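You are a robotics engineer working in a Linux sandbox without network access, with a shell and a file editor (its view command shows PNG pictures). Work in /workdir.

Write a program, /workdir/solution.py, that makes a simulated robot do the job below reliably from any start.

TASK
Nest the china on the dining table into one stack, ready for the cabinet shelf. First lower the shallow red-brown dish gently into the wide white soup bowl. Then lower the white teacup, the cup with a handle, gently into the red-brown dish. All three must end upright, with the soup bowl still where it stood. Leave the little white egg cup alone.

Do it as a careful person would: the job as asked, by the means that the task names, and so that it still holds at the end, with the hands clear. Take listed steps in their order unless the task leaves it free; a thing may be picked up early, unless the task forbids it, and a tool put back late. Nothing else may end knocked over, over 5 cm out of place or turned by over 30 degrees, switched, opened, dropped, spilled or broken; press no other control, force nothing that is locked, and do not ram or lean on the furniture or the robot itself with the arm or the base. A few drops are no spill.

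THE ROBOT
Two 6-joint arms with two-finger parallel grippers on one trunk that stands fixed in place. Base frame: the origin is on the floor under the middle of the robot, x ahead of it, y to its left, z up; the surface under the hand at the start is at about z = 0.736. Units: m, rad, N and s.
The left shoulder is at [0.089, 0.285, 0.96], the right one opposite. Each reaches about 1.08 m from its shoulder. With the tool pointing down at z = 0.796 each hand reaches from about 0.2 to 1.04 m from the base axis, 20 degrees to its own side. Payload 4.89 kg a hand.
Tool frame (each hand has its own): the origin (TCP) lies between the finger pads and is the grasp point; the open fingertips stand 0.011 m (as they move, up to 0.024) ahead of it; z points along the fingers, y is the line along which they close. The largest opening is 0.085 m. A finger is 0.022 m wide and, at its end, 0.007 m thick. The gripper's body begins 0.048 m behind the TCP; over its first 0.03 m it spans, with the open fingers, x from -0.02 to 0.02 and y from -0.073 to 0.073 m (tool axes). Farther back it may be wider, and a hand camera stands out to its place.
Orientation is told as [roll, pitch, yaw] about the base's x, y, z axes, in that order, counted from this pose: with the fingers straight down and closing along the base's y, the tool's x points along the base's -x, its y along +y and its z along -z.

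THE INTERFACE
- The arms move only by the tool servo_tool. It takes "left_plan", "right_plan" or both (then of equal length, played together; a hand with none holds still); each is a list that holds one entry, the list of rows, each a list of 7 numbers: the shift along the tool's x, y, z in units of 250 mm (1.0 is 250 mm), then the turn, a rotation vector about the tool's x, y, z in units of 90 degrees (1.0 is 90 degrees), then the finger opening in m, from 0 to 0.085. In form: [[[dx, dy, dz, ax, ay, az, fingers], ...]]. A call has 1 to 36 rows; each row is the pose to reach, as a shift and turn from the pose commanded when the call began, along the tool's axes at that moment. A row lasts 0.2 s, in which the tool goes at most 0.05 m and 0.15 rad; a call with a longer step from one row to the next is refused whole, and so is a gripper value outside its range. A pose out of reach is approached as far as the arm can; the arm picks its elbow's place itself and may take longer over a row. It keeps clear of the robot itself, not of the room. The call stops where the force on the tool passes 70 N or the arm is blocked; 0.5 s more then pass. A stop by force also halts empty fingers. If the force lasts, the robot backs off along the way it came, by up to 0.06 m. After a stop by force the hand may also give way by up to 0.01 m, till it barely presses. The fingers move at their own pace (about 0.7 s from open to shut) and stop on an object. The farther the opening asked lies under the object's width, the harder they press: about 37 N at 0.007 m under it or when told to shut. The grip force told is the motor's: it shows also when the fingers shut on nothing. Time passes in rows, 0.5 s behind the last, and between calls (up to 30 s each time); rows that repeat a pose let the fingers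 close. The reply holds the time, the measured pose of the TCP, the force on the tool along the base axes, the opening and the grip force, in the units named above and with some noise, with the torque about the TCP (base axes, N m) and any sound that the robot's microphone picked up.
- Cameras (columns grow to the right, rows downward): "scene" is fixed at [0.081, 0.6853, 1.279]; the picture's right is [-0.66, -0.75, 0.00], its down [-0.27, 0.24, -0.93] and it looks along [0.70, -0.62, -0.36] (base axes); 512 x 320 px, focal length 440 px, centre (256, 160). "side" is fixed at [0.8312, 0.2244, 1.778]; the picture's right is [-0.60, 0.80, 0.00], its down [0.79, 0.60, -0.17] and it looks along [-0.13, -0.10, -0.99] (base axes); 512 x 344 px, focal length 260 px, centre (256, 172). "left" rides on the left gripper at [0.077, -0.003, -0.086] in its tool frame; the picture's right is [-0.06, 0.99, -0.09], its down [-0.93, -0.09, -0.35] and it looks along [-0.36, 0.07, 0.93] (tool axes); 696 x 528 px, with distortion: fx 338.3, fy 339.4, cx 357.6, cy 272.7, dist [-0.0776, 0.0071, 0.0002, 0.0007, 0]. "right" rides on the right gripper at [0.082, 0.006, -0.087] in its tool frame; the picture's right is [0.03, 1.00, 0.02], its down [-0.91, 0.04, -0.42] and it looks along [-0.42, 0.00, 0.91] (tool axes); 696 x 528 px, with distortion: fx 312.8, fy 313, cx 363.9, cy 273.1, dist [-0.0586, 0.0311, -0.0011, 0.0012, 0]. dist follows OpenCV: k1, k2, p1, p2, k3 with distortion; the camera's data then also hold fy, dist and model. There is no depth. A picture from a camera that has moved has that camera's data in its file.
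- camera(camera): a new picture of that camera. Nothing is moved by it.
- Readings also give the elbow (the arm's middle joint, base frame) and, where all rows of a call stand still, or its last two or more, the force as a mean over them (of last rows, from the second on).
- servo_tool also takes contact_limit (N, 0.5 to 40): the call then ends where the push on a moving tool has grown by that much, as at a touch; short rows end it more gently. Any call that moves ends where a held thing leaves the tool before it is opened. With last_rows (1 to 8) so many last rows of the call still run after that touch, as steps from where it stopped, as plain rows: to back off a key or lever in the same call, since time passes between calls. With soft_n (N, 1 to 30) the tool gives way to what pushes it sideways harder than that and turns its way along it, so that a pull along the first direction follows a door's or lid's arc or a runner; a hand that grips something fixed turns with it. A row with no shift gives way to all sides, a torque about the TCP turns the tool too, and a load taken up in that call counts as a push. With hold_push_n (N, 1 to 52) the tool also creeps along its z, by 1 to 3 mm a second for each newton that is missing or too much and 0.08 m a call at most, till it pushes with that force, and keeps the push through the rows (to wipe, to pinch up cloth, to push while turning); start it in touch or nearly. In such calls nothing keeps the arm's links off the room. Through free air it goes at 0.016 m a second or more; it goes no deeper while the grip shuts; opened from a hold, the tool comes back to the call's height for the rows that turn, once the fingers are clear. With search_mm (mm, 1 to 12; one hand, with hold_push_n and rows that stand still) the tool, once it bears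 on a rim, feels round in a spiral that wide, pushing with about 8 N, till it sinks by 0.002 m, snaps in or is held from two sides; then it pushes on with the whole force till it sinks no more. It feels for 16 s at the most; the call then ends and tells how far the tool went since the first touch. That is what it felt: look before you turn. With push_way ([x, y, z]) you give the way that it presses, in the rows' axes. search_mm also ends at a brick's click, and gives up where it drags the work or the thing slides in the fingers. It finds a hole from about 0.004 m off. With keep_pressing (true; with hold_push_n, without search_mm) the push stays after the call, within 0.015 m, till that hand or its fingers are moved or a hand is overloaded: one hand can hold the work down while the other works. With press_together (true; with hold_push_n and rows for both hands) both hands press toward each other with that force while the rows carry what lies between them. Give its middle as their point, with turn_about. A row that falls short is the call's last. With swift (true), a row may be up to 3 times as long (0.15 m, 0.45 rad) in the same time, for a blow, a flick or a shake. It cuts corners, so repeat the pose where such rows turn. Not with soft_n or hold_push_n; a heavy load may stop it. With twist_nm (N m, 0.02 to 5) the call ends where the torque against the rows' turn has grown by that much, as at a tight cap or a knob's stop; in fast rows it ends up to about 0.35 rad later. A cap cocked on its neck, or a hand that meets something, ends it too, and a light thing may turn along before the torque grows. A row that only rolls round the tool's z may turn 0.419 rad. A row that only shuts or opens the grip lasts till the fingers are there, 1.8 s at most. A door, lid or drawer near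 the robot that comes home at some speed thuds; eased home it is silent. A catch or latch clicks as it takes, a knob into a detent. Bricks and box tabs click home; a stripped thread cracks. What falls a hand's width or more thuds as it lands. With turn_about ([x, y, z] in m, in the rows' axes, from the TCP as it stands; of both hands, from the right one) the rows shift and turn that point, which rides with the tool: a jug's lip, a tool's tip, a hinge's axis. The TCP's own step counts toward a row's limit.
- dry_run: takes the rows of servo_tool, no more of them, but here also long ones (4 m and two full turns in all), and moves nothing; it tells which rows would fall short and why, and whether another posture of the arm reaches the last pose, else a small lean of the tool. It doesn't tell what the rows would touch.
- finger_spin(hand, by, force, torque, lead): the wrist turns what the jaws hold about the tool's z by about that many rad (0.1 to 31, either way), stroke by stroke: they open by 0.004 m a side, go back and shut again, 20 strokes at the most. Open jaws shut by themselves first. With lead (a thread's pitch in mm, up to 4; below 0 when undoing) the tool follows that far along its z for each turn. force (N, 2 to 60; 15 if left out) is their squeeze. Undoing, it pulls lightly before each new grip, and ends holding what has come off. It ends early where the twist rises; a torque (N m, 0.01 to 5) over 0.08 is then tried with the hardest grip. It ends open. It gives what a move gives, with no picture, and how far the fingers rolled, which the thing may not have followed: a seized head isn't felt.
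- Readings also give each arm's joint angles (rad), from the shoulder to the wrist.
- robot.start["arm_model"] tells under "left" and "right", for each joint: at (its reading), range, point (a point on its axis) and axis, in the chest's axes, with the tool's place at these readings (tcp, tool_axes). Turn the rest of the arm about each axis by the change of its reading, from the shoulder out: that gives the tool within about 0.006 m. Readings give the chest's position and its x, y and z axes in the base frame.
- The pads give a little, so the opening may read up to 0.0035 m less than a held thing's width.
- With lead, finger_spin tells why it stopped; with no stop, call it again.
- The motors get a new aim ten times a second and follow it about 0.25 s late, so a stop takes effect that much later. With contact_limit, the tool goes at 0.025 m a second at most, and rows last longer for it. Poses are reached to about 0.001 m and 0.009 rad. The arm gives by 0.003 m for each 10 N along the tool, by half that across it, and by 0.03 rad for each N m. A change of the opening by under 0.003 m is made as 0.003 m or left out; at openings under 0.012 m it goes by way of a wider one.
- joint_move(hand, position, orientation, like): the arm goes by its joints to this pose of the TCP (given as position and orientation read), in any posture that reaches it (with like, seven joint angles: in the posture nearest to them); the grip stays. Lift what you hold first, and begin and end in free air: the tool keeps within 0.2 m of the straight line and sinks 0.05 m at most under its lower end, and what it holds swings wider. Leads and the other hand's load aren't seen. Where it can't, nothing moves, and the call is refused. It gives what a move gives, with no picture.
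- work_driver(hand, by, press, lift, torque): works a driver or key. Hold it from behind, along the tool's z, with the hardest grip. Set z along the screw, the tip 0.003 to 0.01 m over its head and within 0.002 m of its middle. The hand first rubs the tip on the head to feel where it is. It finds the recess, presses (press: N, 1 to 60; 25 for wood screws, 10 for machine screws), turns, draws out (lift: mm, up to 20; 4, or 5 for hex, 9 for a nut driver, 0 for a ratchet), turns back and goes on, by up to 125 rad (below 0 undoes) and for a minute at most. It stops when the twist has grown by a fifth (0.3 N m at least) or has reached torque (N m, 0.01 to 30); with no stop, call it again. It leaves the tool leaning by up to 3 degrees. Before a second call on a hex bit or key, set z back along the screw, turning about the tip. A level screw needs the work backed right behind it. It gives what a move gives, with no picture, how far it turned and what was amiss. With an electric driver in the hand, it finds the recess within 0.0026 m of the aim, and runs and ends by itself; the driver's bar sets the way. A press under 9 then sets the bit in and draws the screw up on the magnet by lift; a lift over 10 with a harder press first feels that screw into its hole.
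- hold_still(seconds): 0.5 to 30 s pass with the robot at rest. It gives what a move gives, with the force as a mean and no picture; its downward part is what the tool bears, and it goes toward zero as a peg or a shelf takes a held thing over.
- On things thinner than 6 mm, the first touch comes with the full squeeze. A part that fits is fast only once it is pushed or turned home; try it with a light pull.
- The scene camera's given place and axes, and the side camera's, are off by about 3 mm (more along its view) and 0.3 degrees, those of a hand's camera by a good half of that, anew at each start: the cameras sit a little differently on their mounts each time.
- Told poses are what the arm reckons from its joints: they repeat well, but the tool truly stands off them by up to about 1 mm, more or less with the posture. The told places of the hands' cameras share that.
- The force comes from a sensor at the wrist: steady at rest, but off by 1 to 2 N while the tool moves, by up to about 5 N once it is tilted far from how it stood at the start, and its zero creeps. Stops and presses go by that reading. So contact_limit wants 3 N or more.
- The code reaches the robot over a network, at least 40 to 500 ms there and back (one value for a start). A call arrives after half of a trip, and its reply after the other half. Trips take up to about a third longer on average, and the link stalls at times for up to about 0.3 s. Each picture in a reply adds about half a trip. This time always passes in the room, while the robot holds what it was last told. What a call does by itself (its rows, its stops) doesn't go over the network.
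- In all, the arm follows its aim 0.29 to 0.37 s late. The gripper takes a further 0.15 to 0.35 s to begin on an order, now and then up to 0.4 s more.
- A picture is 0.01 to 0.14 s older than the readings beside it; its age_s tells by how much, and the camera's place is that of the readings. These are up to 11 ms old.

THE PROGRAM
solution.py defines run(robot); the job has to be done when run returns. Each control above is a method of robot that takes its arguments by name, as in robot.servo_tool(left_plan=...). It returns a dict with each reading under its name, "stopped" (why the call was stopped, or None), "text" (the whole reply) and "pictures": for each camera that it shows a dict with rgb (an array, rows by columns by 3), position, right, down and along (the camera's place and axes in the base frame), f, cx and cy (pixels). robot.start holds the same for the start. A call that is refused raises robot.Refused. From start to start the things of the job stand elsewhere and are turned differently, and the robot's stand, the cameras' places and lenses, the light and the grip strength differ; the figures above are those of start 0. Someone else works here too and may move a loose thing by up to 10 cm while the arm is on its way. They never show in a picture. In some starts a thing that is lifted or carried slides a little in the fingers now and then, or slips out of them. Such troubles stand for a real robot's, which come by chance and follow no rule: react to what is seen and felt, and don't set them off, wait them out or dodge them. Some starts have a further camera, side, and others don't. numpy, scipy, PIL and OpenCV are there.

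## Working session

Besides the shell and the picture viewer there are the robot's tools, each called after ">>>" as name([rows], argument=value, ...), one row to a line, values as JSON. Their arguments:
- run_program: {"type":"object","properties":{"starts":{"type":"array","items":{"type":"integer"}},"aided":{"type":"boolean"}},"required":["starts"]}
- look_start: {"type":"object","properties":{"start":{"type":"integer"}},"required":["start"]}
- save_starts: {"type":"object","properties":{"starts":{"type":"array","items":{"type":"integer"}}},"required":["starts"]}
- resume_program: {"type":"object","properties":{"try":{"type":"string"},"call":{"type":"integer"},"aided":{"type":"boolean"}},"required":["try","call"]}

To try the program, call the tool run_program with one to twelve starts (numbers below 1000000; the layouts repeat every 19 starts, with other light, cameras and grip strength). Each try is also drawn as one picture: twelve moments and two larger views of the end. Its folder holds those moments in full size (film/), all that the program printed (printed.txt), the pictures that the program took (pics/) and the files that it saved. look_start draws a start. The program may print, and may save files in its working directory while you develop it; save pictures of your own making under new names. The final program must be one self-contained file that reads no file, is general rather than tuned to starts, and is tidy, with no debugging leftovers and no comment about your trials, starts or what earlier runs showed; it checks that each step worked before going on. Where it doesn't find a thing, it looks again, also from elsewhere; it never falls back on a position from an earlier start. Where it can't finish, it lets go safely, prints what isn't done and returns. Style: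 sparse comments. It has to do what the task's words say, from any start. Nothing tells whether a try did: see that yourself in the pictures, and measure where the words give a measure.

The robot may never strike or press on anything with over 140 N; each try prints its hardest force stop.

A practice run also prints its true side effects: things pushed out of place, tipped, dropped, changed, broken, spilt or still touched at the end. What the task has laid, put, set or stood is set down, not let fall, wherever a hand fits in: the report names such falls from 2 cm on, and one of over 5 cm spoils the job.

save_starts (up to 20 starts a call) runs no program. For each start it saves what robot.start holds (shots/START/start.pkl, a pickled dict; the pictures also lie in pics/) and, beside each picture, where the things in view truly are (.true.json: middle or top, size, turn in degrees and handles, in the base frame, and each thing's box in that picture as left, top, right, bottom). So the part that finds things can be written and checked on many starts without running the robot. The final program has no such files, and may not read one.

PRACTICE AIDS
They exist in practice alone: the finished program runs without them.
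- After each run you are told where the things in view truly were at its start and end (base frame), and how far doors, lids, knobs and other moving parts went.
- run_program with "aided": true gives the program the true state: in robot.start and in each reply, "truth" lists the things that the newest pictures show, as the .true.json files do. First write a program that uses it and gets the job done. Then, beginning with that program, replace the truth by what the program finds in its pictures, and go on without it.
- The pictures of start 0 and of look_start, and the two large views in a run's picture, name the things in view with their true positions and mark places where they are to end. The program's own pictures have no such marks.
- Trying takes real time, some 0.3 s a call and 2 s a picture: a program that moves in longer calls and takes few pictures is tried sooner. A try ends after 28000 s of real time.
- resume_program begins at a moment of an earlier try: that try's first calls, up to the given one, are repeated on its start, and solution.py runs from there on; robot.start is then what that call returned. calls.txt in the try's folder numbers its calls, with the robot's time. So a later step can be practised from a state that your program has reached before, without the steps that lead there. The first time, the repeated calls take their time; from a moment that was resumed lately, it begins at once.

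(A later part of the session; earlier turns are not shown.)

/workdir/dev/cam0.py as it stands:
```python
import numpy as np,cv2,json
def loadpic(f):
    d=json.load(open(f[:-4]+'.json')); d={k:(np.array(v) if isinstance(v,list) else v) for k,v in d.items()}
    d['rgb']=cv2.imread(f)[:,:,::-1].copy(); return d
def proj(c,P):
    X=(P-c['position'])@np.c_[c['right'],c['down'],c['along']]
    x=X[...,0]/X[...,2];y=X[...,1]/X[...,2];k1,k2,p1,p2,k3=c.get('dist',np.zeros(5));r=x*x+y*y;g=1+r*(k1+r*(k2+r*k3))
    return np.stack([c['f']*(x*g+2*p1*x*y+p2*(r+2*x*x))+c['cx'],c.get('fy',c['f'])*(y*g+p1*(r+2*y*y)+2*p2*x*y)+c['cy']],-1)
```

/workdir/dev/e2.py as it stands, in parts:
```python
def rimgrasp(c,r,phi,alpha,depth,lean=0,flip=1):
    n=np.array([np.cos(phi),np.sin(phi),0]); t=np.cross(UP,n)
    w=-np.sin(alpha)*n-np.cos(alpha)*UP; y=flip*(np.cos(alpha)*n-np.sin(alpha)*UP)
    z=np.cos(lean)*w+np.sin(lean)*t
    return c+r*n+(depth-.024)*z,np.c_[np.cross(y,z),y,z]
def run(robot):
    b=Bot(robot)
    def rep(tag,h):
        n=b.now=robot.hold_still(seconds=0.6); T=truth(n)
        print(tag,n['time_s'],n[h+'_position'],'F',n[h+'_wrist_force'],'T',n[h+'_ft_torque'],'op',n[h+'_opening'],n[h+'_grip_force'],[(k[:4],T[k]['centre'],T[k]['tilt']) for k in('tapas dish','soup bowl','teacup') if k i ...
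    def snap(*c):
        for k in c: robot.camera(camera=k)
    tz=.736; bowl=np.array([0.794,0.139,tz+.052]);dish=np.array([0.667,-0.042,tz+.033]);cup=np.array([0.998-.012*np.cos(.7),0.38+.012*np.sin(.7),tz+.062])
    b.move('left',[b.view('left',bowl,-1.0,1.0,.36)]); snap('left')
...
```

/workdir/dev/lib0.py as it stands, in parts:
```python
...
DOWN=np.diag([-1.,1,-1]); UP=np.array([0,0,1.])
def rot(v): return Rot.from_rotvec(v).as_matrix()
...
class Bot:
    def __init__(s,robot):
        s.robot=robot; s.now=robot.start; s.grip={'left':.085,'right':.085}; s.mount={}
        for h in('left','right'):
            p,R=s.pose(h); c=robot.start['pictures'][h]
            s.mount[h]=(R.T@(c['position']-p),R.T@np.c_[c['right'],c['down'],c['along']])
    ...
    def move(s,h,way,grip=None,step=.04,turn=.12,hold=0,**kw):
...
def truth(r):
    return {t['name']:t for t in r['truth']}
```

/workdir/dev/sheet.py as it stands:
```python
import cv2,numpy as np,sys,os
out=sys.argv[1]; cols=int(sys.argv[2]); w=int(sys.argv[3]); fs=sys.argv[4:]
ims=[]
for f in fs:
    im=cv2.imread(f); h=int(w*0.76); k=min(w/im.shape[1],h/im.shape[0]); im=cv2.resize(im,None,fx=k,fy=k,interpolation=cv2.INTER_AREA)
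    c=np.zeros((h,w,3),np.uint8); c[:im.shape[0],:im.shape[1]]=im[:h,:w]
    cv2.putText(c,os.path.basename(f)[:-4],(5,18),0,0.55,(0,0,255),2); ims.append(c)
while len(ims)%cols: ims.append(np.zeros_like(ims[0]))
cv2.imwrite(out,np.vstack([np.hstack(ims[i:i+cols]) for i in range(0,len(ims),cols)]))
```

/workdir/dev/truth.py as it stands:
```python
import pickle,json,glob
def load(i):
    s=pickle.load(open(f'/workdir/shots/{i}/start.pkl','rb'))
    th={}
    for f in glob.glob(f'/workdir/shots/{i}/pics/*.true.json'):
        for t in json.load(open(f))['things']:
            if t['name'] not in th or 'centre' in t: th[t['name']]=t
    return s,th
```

View /workdir/dev/v.png

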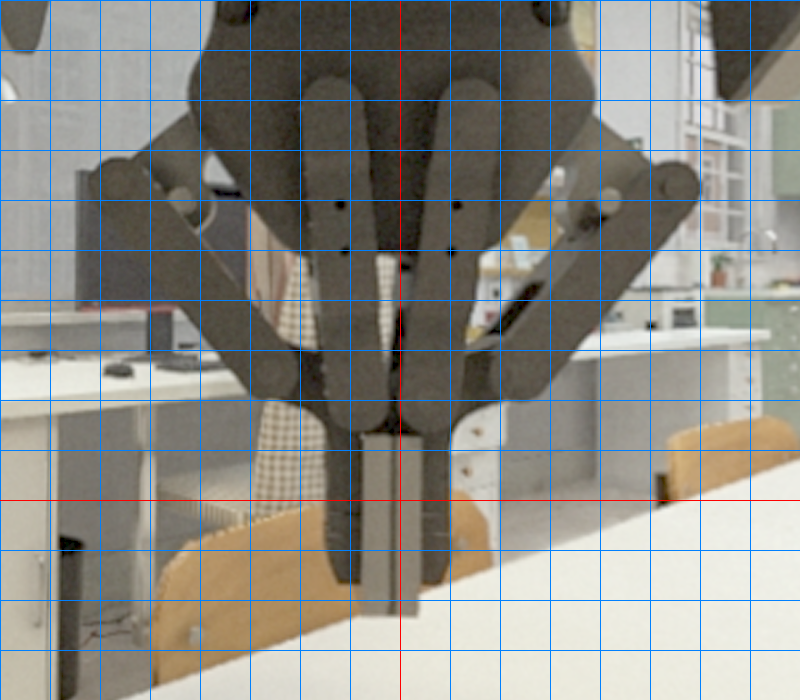

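```bash
cd /workdir; sed -n 36,50p runs/003_start0/calls.txt | tr '\n' ';'; python3 - <<'E'
s=open('dev/lib0.py').read()
s=s.replace("""        for h in('left','right'):
            p,R""","""        if 'left_position' not in s.now: s.now=robot.hold_still(seconds=.5)
        for h in('left','right'):
            s.grip[h]=min(.085,s.now[h+'_opening']) if s.now[h+'_grip_force']<10 else 0.
            if h not in robot.start['pictures']: continue
            p,R""")
s+='''
def rimgrasp(c,r,phi,alpha,depth,lean=0,flip=1):
    n=np.array([np.cos(phi),np.sin(phi),0]); t=np.cross(UP,n)
    w=-np.sin(alpha)*n-np.cos(alpha)*UP; y=flip*(np.cos(alpha)*n-np.sin(alpha)*UP)
    z=np.cos(lean)*w+np.sin(lean)*t
    return c+r*n+(depth-.024)*z,np.c_[np.cross(y,z),y,z]
def rep(b,tag,h,hold=0):
    if hold: b.now=b.robot.hold_still(seconds=hold)
    n=b.now; T=truth(n)
    s=str((tag,n[h+'_position'],'F',n[h+'_wrist_force'],'op',n[h+'_opening'],[(k[:4],T[k]['centre'],T[k]['tilt']) for k in('tapas dish','soup bowl') if k in T and 'centre' in T[k]], [l for l in n['text'].split('\\n') if 'sound' in l or 'hear' in l]))
    print(''.join(c for c in s if c not in "[](),'"))
'''
open('dev/lib0.py','w').write(s)
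E
cat > dev/e4.py <<'E'
def run(robot):
    b=Bot(robot); robot.camera(camera='side'); robot.camera(camera='left')
    b.move('right',[(np.array([.5,-.35,1.0]),DOWN)],grip=.085)
    h='left'; c=np.array([.790,.1385,0]); R=rot([0,0,np.radians(-50)])@DOWN
    b.move(h,[(c+.92*UP,R),(c+.80*UP,R)],grip=.06,hold=2); robot.camera(camera=h); rep(b,'pre',h,.5)
    for k in range(22):
        b.move(h,[(c+(.793-.001*k)*UP,R)],hold=2); rep(b,'step',h)
        if b.now[h+'_wrist_force'][2]>14: break
    b.move(h,[(c+.82*UP,R)],step=.005);rep(b,'up',h,1); robot.camera(camera=h)
E
cat dev/lib0.py dev/e4.py > solution.py
```

```text
36 50.6 s hold_still;37 52.2 s servo_tool;38 53.7 s hold_still;39 55.3 s servo_tool;40 56.8 s hold_still;41 58.4 s servo_tool;42 58.8 s camera;43 59.3 s camera;44 63.1 s servo_tool;45 66.9 s servo_tool;46 68.4 s hold_still;47 68.7 s camera;48 71.9 s servo_tool;49 73.3 s hold_still;50 73.7 s camera;
```

>>> resume_program(try="003_start0", call=41, aided=true)

```text
start 0: the program ran to its end; ended at 98 s after 24 calls; force stops 0; side effects: none; picture: runs/005_start0/film.png
truly, at the start (base frame, m): tapas dish middle [0.667, -0.042, 0.753], turned 40.0 degrees; soup bowl top [0.794, 0.139, 0.741], turned 55.0 degrees; teacup middle [0.998, 0.38, 0.767], turned -40.0 degrees; terracotta dish top [0.667, -0.042, 0.741], turned 40.0 degrees
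truly, at the end (base frame, m): tapas dish middle [0.79, 0.139, 0.774], turned 50.0 degrees; soup bowl top [0.791, 0.138, 0.741], turned 55.0 degrees; teacup middle [0.998, 0.38, 0.767], turned -40.0 degrees; terracotta dish top [0.789, 0.14, 0.762], turned 50.0 degrees; soup bowl middle [0.791, 0.138, 0.762], turned 55.0 degrees; egg cup middle [0.974, -0.021, 0.759], turned 34.0 degrees; plywood chair middle [0.626, 0.282, 0.38], turned 49.0 degrees
pre 0.79 0.1382 0.8003 F 0.3 0.1 -0.3 op 0.0605 tapa 0.787 0.138 0.774 10 soup 0.791 0.138 0.762 0 
step 0.7898 0.1379 0.7929 F 0.4 0.2 -0.1 op 0.0605 tapa 0.787 0.138 0.774 10 soup 0.791 0.138 0.762 0 
step 0.7901 0.1395 0.792 F -0.1 -0.2 -0.2 op 0.0605 tapa 0.787 0.138 0.774 10 soup 0.791 0.138 0.762 0 
step 0.7902 0.1379 0.7911 F 0.6 0.1 -0.8 op 0.0605 tapa 0.787 0.138 0.774 10 soup 0.791 0.138 0.762 0 
step 0.7894 0.139 0.79 F 0.3 -0.5 -0.3 op 0.0605 tapa 0.787 0.138 0.774 10 soup 0.791 0.138 0.762 0 
step 0.7898 0.1382 0.789 F 0.1 -0.3 0.0 op 0.0605 tapa 0.787 0.138 0.774 10 soup 0.791 0.138 0.762 0 
step 0.79 0.138 0.7878 F -0.2 -0.7 -0.3 op 0.0605 tapa 0.787 0.138 0.774 10 soup 0.791 0.138 0.762 0 
step 0.7909 0.1389 0.7871 F 0.6 -0.2 -0.8 op 0.0605 tapa 0.787 0.138 0.774 10 soup 0.791 0.138 0.762 0 
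step 0.7891 0.1385 0.7859 F 0.4 -0.4 -0.3 op 0.0605 tapa 0.788 0.138 0.774 9 soup 0.791 0.138 0.762 0 
step 0.7908 0.1389 0.7851 F 0.6 -0.7 0.2 op 0.0605 tapa 0.788 0.138 0.774 9 soup 0.791 0.138 0.762 0 
step 0.79 0.1383 0.7852 F 0.6 0.8 2.2 op 0.0605 tapa 0.788 0.138 0.774 9 soup 0.791 0.138 0.762 0 
step 0.79 0.1381 0.7836 F 0.7 0.1 4.0 op 0.0609 tapa 0.788 0.139 0.774 7 soup 0.791 0.138 0.762 0 
step 0.7895 0.1378 0.7824 F 1.4 -1.2 3.9 op 0.0609 tapa 0.789 0.139 0.774 6 soup 0.791 0.138 0.762 0 
step 0.7905 0.1384 0.7813 F 1.3 -2.3 6.0 op 0.0609 tapa 0.79 0.139 0.774 5 soup 0.791 0.138 0.762 0 
step 0.7902 0.1384 0.7823 F 0.4 -1.0 9.8 op 0.057 tapa 0.79 0.139 0.774 5 soup 0.791 0.138 0.762 0 
step 0.7906 0.1386 0.7821 F -0.8 -1.9 14.7 op 0.0577 tapa 0.79 0.139 0.774 5 soup 0.791 0.138 0.762 0 
up 0.7891 0.139 0.7905 F 0.0 0.1 -0.6 op 0.0609 tapa 0.79 0.139 0.774 5 soup 0.791 0.138 0.762 0
```

```bash
mkdir -p /workdir/src; cd /workdir
cat > src/a_base.py <<'E'
"""Nest the china: the red-brown dish into the soup bowl, then the teacup into the dish.

Each piece is found by fitting its rim, a circle in space, to the edges in several
pictures. Pieces are pinched by the wall, measured again in the hand, and lowered
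until they touch.
"""
from collections import namedtuple
from dataclasses import dataclass, replace

import cv2
import numpy as np
from scipy.spatial.transform import Rotation

UP = np.array([0.0, 0.0, 1.0])
TOOL_DOWN = np.diag([-1.0, 1.0, -1.0])
SIDES = ("left", "right")
TABLE_ABOUT = 0.74
WORKSPACE = ((0.20, 1.30), (-0.60, 0.85))
WIDE_OPEN = 0.085
TIP_AHEAD = 0.024

# Nominal sizes; rims are measured anew. The flare is the wall's lean at the rim.
Kind = namedtuple("Kind", "name radius height foot wall flare pinch gap")
DISH = Kind("dish", 0.072, 0.033, 0.049, 0.005, np.radians(36), 0.018, 0.022)
BOWL = Kind("soup bowl", 0.082, 0.051, 0.040, 0.005, np.radians(39), None, None)
CUP = Kind("teacup", 0.044, 0.061, 0.024, 0.004, np.radians(5), 0.024, 0.030)
EGG_CUP = Kind("egg cup", 0.021, 0.045, 0.016, 0.003, 0.0, None, None)
DISH_FLOOR = 0.005
HANDLE_REACH = 0.024


class Trouble(Exception):
    """A step did not work; the scene has to be looked at again."""


def unit(v):
    return v / np.linalg.norm(v, axis=-1, keepdims=True)


def turn(vector):
    return Rotation.from_rotvec(vector).as_matrix()


def turn_vector(matrix):
    return Rotation.from_matrix(matrix).as_rotvec()


def turn_onto(a, b):
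    axis = np.cross(a, b)
    size = np.linalg.norm(axis)
    return turn(axis / max(size, 1e-9) * np.arctan2(size, a @ b))


def heading(angle):
    return np.stack([np.cos(angle), np.sin(angle), np.zeros_like(angle)], -1)


def bearing(v):
    return np.arctan2(v[1], v[0])


def apart(a, b):
    return np.linalg.norm((a - b)[..., :2], axis=-1)


def box(xs, ys, zs):
    return np.array([[x, y, z] for x in xs for y in ys for z in zs])


@dataclass
class Piece:
    """A piece of china, placed by the centre and the axis of its rim."""
    kind: Kind
    centre: np.ndarray
    axis: np.ndarray
    radius: float
    handle: np.ndarray = None
    support: float = 0.0

    @property
    def height(self):
        return self.kind.height * self.radius / self.kind.radius

    @property
    def tilt(self):
        return np.arccos(np.clip(self.axis[2], -1, 1))

    @property
    def frame(self):
        return turn_onto(UP, self.axis)

    def ring(self, radius, depth=0.0, count=24):
        spokes = heading(np.arange(count) * 2 * np.pi / count) @ self.frame.T
        return self.centre - depth * self.axis + radius * spokes

    def outline(self):
        waist = 0.85 * self.radius if self.kind is CUP else (self.radius + self.kind.foot) / 2
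        return np.vstack([self.ring(self.radius), self.ring(waist, 0.6 * self.height),
                          self.ring(self.kind.foot, self.height)])

    def moved(self, rotation, shift):
        handle = None if self.handle is None else rotation @ self.handle
        return replace(self, centre=rotation @ self.centre + shift,
                       axis=rotation @ self.axis, handle=handle)


def gripper_parts(opening):
    """Convex parts of the gripper, as corner points in the tool frame."""
    tip = TIP_AHEAD - 0.013 * (opening / WIDE_OPEN) ** 2
    parts = [box((-0.022, 0.022), (-0.04, 0.04), (-0.048, -0.08))]
    for way in (-1, 1):
        def span(*offsets):
            return [way * (opening / 2 + offset) for offset in offsets]
        parts.append(np.vstack([box((-0.011, 0.011), span(0, 0.007), (tip, tip - 0.038)),
                                box((-0.008, 0.008), span(0.013), (tip - 0.007, tip - 0.038))]))
        parts.append(np.vstack([box((-0.02, 0.02), span(0, 0.014), (tip - 0.037,)),
                                box((-0.015, 0.015), span(0.03), (tip - 0.044,)),
                                box((-0.02, 0.02), (way * 0.008, way * 0.07), (-0.065,))]))
    return parts


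E
cat > src/b_vision.py <<'E'
def blur(image, sigma):
    return cv2.GaussianBlur(image, (0, 0), sigma)


def gradient(image, sigma):
    smooth = blur(image, sigma)
    return np.dstack([cv2.Sobel(smooth, cv2.CV_32F, 1, 0), cv2.Sobel(smooth, cv2.CV_32F, 0, 1)]) / 8


def sample(image, pixels):
    flat = pixels.reshape(-1, pixels.shape[-2], 2).astype(np.float32)
    values = cv2.remap(image, flat, None, cv2.INTER_LINEAR)
    return values.reshape(pixels.shape[:-1] + image.shape[2:])


class View:
    """One picture, with its camera model and maps of its edges."""

    def __init__(self, picture):
        self.position = np.array(picture["position"], float)
        self.axes = np.column_stack([picture["right"], picture["down"], picture["along"]])
        self.focal = np.array([picture["f"], picture.get("fy", picture["f"])])
        self.middle = np.array([picture["cx"], picture["cy"]])
        self.lens = picture.get("dist", np.zeros(5))
        self.rgb = np.asarray(picture["rgb"], np.float32)[..., :3]
        self.grey = self.rgb.mean(2)
        level = np.log(self.rgb + 20)
        self.redness = level[..., 0] - level[..., 1]
        self.redness -= np.median(self.redness[self.grey >= np.percentile(self.grey, 70)])
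        self.clear = np.zeros(self.grey.shape, np.float32)
        self.clear[3:-3, 3:-3] = 1
        self.maps = {}

    def project(self, points):
        local = (points - self.position) @ self.axes
        flat = local[..., :2] / np.maximum(local[..., 2:], 1e-3)
        x, y = flat[..., 0], flat[..., 1]
        k1, k2, p1, p2, k3 = self.lens
        r2 = np.minimum(x * x + y * y, 2.6)
        gain = 1 + r2 * (k1 + r2 * (k2 + r2 * k3))
        bent = np.stack([x * gain + 2 * p1 * x * y + p2 * (r2 + 2 * x * x),
                         y * gain + 2 * p2 * x * y + p1 * (r2 + 2 * y * y)], -1)
        bent = np.where((x * x + y * y < 25)[..., None], bent, 5 * unit(flat + 1e-9))
        return bent * self.focal + self.middle

    def pixel_size(self, point):
        return np.linalg.norm(point - self.position) / self.focal[0]

    def hide(self, points, margin=5):
        hull = cv2.convexHull(self.project(points).astype(np.int32))
        cv2.fillConvexPoly(self.clear, hull, 0)
        cv2.polylines(self.clear, [hull], True, 0, 2 * margin)
        self.maps = {}

    def edges(self, cue, sigma=0):
        """Edge directions weighted 0..1; the cue "any" has no sign and doubles their angle."""
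        key = cue, sigma
        if key in self.maps:
            return self.maps[key]
        if sigma:
            field = blur(self.edges(cue), sigma) * np.hypot(1, sigma / 1.2)
        elif cue == "red":
            field = self.weighted(-gradient(self.redness, 1.0), 0.03)
        elif cue == "bright":
            level = np.log(self.grey + 20)
            field = self.weighted(gradient(level, 1.0) - gradient(level, 3.0), 0.001)
        else:
            x, y = np.moveaxis(self.edges("bright"), 2, 0)
            field = np.dstack([x * x - y * y, 2 * x * y]) / (np.hypot(x, y)[..., None] + 1e-6)
        self.maps[key] = field.astype(np.float32)
        return self.maps[key]

    def weighted(self, slope, least):
        size = np.linalg.norm(slope, axis=2)
        noise = np.percentile(size[self.grey >= np.percentile(self.grey, 50)], 50)
        peak = cv2.dilate(size, np.ones((5, 5), np.uint8))
        return slope * (self.clear / np.hypot(peak, max(3.5 * noise, least)))[..., None]

    def match(self, cue, pixels, normals, sigma=0):
        x, y = normals[..., 0], normals[..., 1]
        field = sample(self.edges(cue, sigma), pixels)
        if cue == "any":
            x, y = x * x - y * y, 2 * x * y
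        return field[..., 0] * x + field[..., 1] * y


def rim_edges(kind):
    """The rim's visible edges: (cue, offset from the outer radius, weight)."""
    if kind is DISH:
        return [("red", 0.0, 1.0)]
    if kind is BOWL:
        return [("any", 0.0, 1.0)]
    return [("any", 0.0, 0.5), ("bright", -kind.wall, 0.5)]


def rim_match(view, kind, centres, frames, radii, sigma=0, count=72):
    """For a batch of rims: how well each point meets an edge, and where it is in the picture."""
    spokes = heading(np.arange(count) * 2 * np.pi / count) @ frames.transpose(0, 2, 1)
    facing = np.sign(np.sum((view.position - centres) * frames[..., 2], 1))
    facing = facing * np.sign(np.linalg.det(view.axes))
    total = 0
    for cue, offset, weight in rim_edges(kind):
        pixels = view.project(centres[:, None] + (radii[:, None, None] + offset) * spokes)
        along = unit(np.roll(pixels, -1, 1) - np.roll(pixels, 1, 1) + 1e-9)
        outward = along[..., ::-1] * [-1, 1] * facing[:, None, None]
        total = total + weight * view.match(cue, pixels, outward, sigma)
    return total, pixels


def rim_support(views, piece):
    """Mean edge match over the visible rim, and how many whole rims' worth is visible."""
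    matched = visible = 0.0
    for view in views:
        match, pixels = rim_match(view, piece.kind, piece.centre[None], piece.frame[None],
                                  np.array([piece.radius]), sigma=0.8)
        clear = sample(view.clear, pixels)
        matched += (match * clear).mean()
        visible += clear.mean()
    return matched / max(visible, 0.25), visible


def fit_rim(views, guess, slide, rise=0.0, tilt=0.0, size=0.0):
    """The best rim near a guess; the other arguments tell how uncertain the guess is."""
    spread = np.array([slide, slide, rise, tilt, tilt, size])
    random = np.random.default_rng(0)
    frame = guess.frame

    def rims(steps):
        change = steps * spread
        return (guess.centre + change[:, :3], turn(change[:, 3:5] @ frame[:, :2].T) @ frame,
                guess.radius + change[:, 5])

    best, scatter = np.zeros(6), np.eye(6)
    for stage in range(12):
        steps = best + random.standard_normal((400 if stage < 4 else 150, 6)) @ scatter.T
        steps[0] = best
        width = max(slide, rise, tilt * guess.radius) * 0.4 * 0.65 ** stage
        score = -0.004 * np.sum(steps ** 2, 1)
        for view in views:
            sigma = min(4, 2 ** int(np.log2(max(width / view.pixel_size(guess.centre), 0.3)) + 2) // 4)
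            score += rim_match(view, guess.kind, *rims(steps), sigma)[0].mean(1)
        elite = steps[np.argsort(-score)[:len(steps) // 10]]
        best = elite[:max(1, len(elite) // 4)].mean(0) if stage > 5 else elite[0]
        offsets = elite - best
        scatter = np.linalg.cholesky(offsets.T @ offsets / len(elite) + 1e-6 * np.eye(6))
    centres, frames, radii = rims(best[None])
    piece = replace(guess, centre=centres[0], axis=frames[0][:, 2], radius=radii[0])
    piece.support = rim_support(views, piece)[0]
    return piece


def search(views, kind, heights, region=WORKSPACE, count=4):
    """Likely places of a level rim of this kind, best first."""
    cell = 0.002
    xs, ys = (np.arange(low, high, cell) for low, high in region)
    reach = int(kind.radius * 1.1 / cell) + 4
    ky, kx = np.mgrid[-reach:reach + 1, -reach:reach + 1] * cell
    cue = "red" if kind is DISH else "any"
    order = 1 if kind is DISH else 2
    radius = kind.radius - (kind.wall / 2 if kind in (CUP, EGG_CUP) else 0)
    ring = np.exp(-0.5 * ((np.hypot(kx, ky) - radius) / 0.002) ** 2)
    ring = (ring / ring.sum()).astype(np.float32)
    kernel = ring * np.exp(1j * order * np.arctan2(ky, kx))
    scores = []
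    for z in heights:
        grid = np.stack([*np.meshgrid(xs, ys), np.full((len(ys), len(xs)), z)], -1)
        field, seen = 0, 0
        for view in views:
            pixels = view.project(grid)
            edge = sample(view.edges(cue, 1), pixels) @ [1, 1j]
            normal = np.exp(1j * np.angle(edge) / order)
            by_y, by_x = np.gradient(pixels @ [1, 1j])
            on_plane = (normal.conj() * by_x).real + 1j * (normal.conj() * by_y).real
            field = field + np.abs(edge) * np.exp(1j * order * np.angle(on_plane))
            seen = seen + sample(view.clear, pixels)
        total = sum(cv2.filter2D(part(field).astype(np.float32), -1, part(kernel).astype(np.float32))
                    for part in (np.real, np.imag))
        scores.append(total / np.sqrt(cv2.filter2D(seen, -1, ring) + 1))
    level, score = np.argmax(scores, 0), np.max(scores, 0)
    found = []
    for _ in range(count):
        row, column = np.unravel_index(score.argmax(), score.shape)
        centre = np.array([xs[column], ys[row], heights[level[row, column]]])
        found.append(Piece(kind, centre, UP, kind.radius, support=score[row, column]))
        cv2.circle(score, (int(column), int(row)), int(0.02 / cell), -1, -1)
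    return found


E
cat > dev/t_start.py <<'E'
import sys,time; sys.path.insert(0,'/workdir/dev')
exec(open('/workdir/src/a_base.py').read()+open('/workdir/src/b_vision.py').read())
from truth import load
def mkviews(s,names):
    vs=[]
    for n in names:
        v=View(s['pictures'][n])
        if n in SIDES:
            p=np.array(s[n+'_position']);R=Rotation.from_euler('xyz',s[n+'_orientation']).as_matrix()@TOOL_DOWN
            for part in gripper_parts(s[n+'_opening']): v.hide(part@R.T+p)
        vs.append(v)
    return vs
def tru(th,k):
    tz=th['teacup']['foot_top_z'][0]
    if k is DISH: return np.r_[th['tapas dish']['centre'][:2],tz+k.height]
    if k is BOWL: t=th['soup bowl'];return np.r_[t.get('centre',t.get('top'))[:2],tz+k.height]
    if k is CUP: t=th['teacup'];return np.r_[t['centre'][:2],tz+k.height]-.012*heading(np.radians(t['yaw']))
if __name__=='__main__':
  np.set_printoptions(precision=1,suppress=True)
  for i in range(20):
    s,th=load(i); vs=mkviews(s,['left','right','scene']); t0=time.time()
    line=f'{i}'
    c=search(vs,DISH,TABLE_ABOUT+DISH.height+np.arange(-2,3)*.006,count=2)
    d=fit_rim(vs,c[0],.004,.005,0,.002); tz=d.centre[2]-d.height
    line+=f' D {(d.centre-tru(th,DISH))*1000} r{d.radius*1000:.1f} s{d.support:.2f} ({c[0].support:.2f}/{c[1].support:.2f})'
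    for k in(BOWL,CUP):
        c=search(vs,k,[tz+k.height],count=6); c=[x for x in c if apart(x.centre,d.centre)>.08]
        f=fit_rim(vs,c[0],.004,.003,0,.0015)
        line+=f' | {(f.centre-tru(th,k))*1000} r{f.radius*1000:.1f} s{f.support:.2f} ({c[0].support:.2f}/{c[1].support:.2f})'
    print(line,f'{time.time()-t0:.1f}s')
E
python3 dev/t_start.py
```

```text
0 D [-0.5 -1.5 -5.1] r71.7 s0.82 (0.95/0.50) | [-4.2  2.6  1.3] r80.9 s0.60 (0.64/0.33) | [-1.  -1.2 -0.2] r44.3 s0.48 (0.58/0.33) 1.8s
1 D [-1.  -0.4 -2.2] r70.7 s0.77 (0.81/0.45) | [ 1.1 -2.7 -5.9] r81.6 s0.53 (0.57/0.30) | [ 7.8 -1.1 -0.9] r44.1 s0.63 (0.46/0.22) 1.7s
2 D [ 1.7  0.6 -4.5] r67.7 s0.70 (0.53/0.49) | [-1.7  2.7 -1.4] r79.9 s0.55 (0.68/0.33) | [ 8.9 -1.8 -2.4] r41.7 s0.56 (0.36/0.25) 1.7s
3 D [ 0.3 -2.  -5.9] r71.4 s0.77 (0.76/0.49) | [ 0.6  0.1 -1.8] r81.4 s0.58 (0.72/0.38) | [ 1.9 -0.9 -1.2] r43.7 s0.54 (0.57/0.31) 1.7s
4 D [-1.8  1.2  3. ] r70.9 s0.95 (0.93/0.48) | [-4.2 -0.8  6. ] r78.2 s0.55 (0.63/0.30) | [7.9 8.2 4. ] r42.5 s0.55 (0.33/0.25) 1.7s
5 D [-3.  -5.1 -0.4] r70.7 s0.72 (0.98/0.56) | [ -7.2 -11.4   2.9] r80.4 s0.44 (0.57/0.38) | [-147.3  103.     0.8] r45.6 s0.18 (0.32/0.28) 1.8s
6 D [ 1.  -2.3  1. ] r71.1 s0.74 (0.95/0.42) | [ 3.2 -4.6 -3.8] r82.1 s0.49 (0.53/0.29) | [ 4.3 -2.2 -0.5] r42.6 s0.41 (0.71/0.28) 2.0s
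7 D [-1.5  0.9 -3.1] r71.9 s0.76 (0.89/0.48) | [-0.6 -3.6 -7.8] r81.5 s0.52 (0.70/0.40) | [ 1.5 -1.5 -5. ] r43.7 s0.58 (0.61/0.28) 2.0s
8 D [-1.4 -3.2 -6.6] r71.7 s0.67 (0.78/0.48) | [-1.6 -0.2 -0.9] r81.4 s0.51 (0.60/0.35) | [ 2.6  0.4 -4.1] r42.6 s0.51 (0.56/0.26) 1.9s
9 D [ 0.4 -0.4 -6.1] r71.3 s0.79 (0.89/0.47) | [ 0.2 -2.5 -3.9] r81.9 s0.54 (0.71/0.31) | [ 3.5 -1.8 -3.3] r44.1 s0.50 (0.81/0.38) 1.8s
10 D [-1.  -0.6 -2. ] r71.1 s0.79 (0.91/0.44) | [-0.6  0.8 -0.1] r81.7 s0.56 (0.64/0.29) | [ 4.2  3.3 -1.1] r44.5 s0.61 (0.44/0.21) 1.7s
11 D [-3.8  1.3 -1.7] r71.3 s0.70 (0.58/0.46) | [-6.1 -1.2  0.4] r79.7 s0.54 (0.65/0.37) | [-5.  -6.1 -1.9] r43.5 s0.34 (0.55/0.30) 1.7s
12 D [ 0.9  0.3 -3.6] r71.1 s0.75 (0.99/0.49) | [-3.3  0.4  1.9] r81.7 s0.54 (0.67/0.38) | [-8.2 -3.5 -2.7] r44.4 s0.63 (0.48/0.26) 1.7s
13 D [ 0.1 -1.6 -2.4] r70.9 s0.87 (1.00/0.55) | [-0.4 -1.7 -1.1] r81.5 s0.44 (0.47/0.26) | [ 2.8 17.9 -1.9] r41.5 s0.23 (0.25/0.24) 1.7s
14 D [-0.4 -5.   7.2] r70.5 s0.78 (0.63/0.45) | [-1.8 -5.9  2.7] r81.8 s0.52 (0.63/0.39) | [ 3.6  0.8 10.7] r43.3 s0.37 (0.42/0.27) 1.7s
15 D [-0.1 -0.2  1.7] r71.1 s0.87 (0.95/0.52) | [-1.9 -1.5 -0.1] r80.9 s0.50 (0.57/0.26) | [-2.  -3.4  1.2] r44.1 s0.55 (0.54/0.22) 1.7s
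16 D [-2.5  1.5 -1.3] r71.3 s0.70 (0.67/0.53) | [-3.4  1.3  1. ] r80.9 s0.47 (0.48/0.28) | [ 2.6 -0.5 -1.6] r44.0 s0.38 (0.51/0.35) 1.8s
17 D [-2.3 -0.6 -4.7] r71.9 s0.81 (0.93/0.53) | [-3.  -2.6 -0.7] r82.0 s0.47 (0.56/0.33) | [ 2.8 -4.8 -1.7] r42.0 s0.55 (0.53/0.28) 1.8s
18 D [ 0.5  2.  -0.2] r70.6 s0.89 (0.99/0.56) | [-3.3 -1.3  2. ] r80.2 s0.44 (0.56/0.33) | [-2.4 -3.2  2.8] r42.0 s0.34 (0.30/0.26) 1.9s
19 D [ 1.  -0.6 -6.1] r70.5 s0.82 (0.94/0.40) | [ 2.2 -1.8 -6.4] r82.6 s0.56 (0.68/0.28) | [ 2.3  0.5 -6.9] r40.2 s0.30 (0.42/0.25) 1.8s
```

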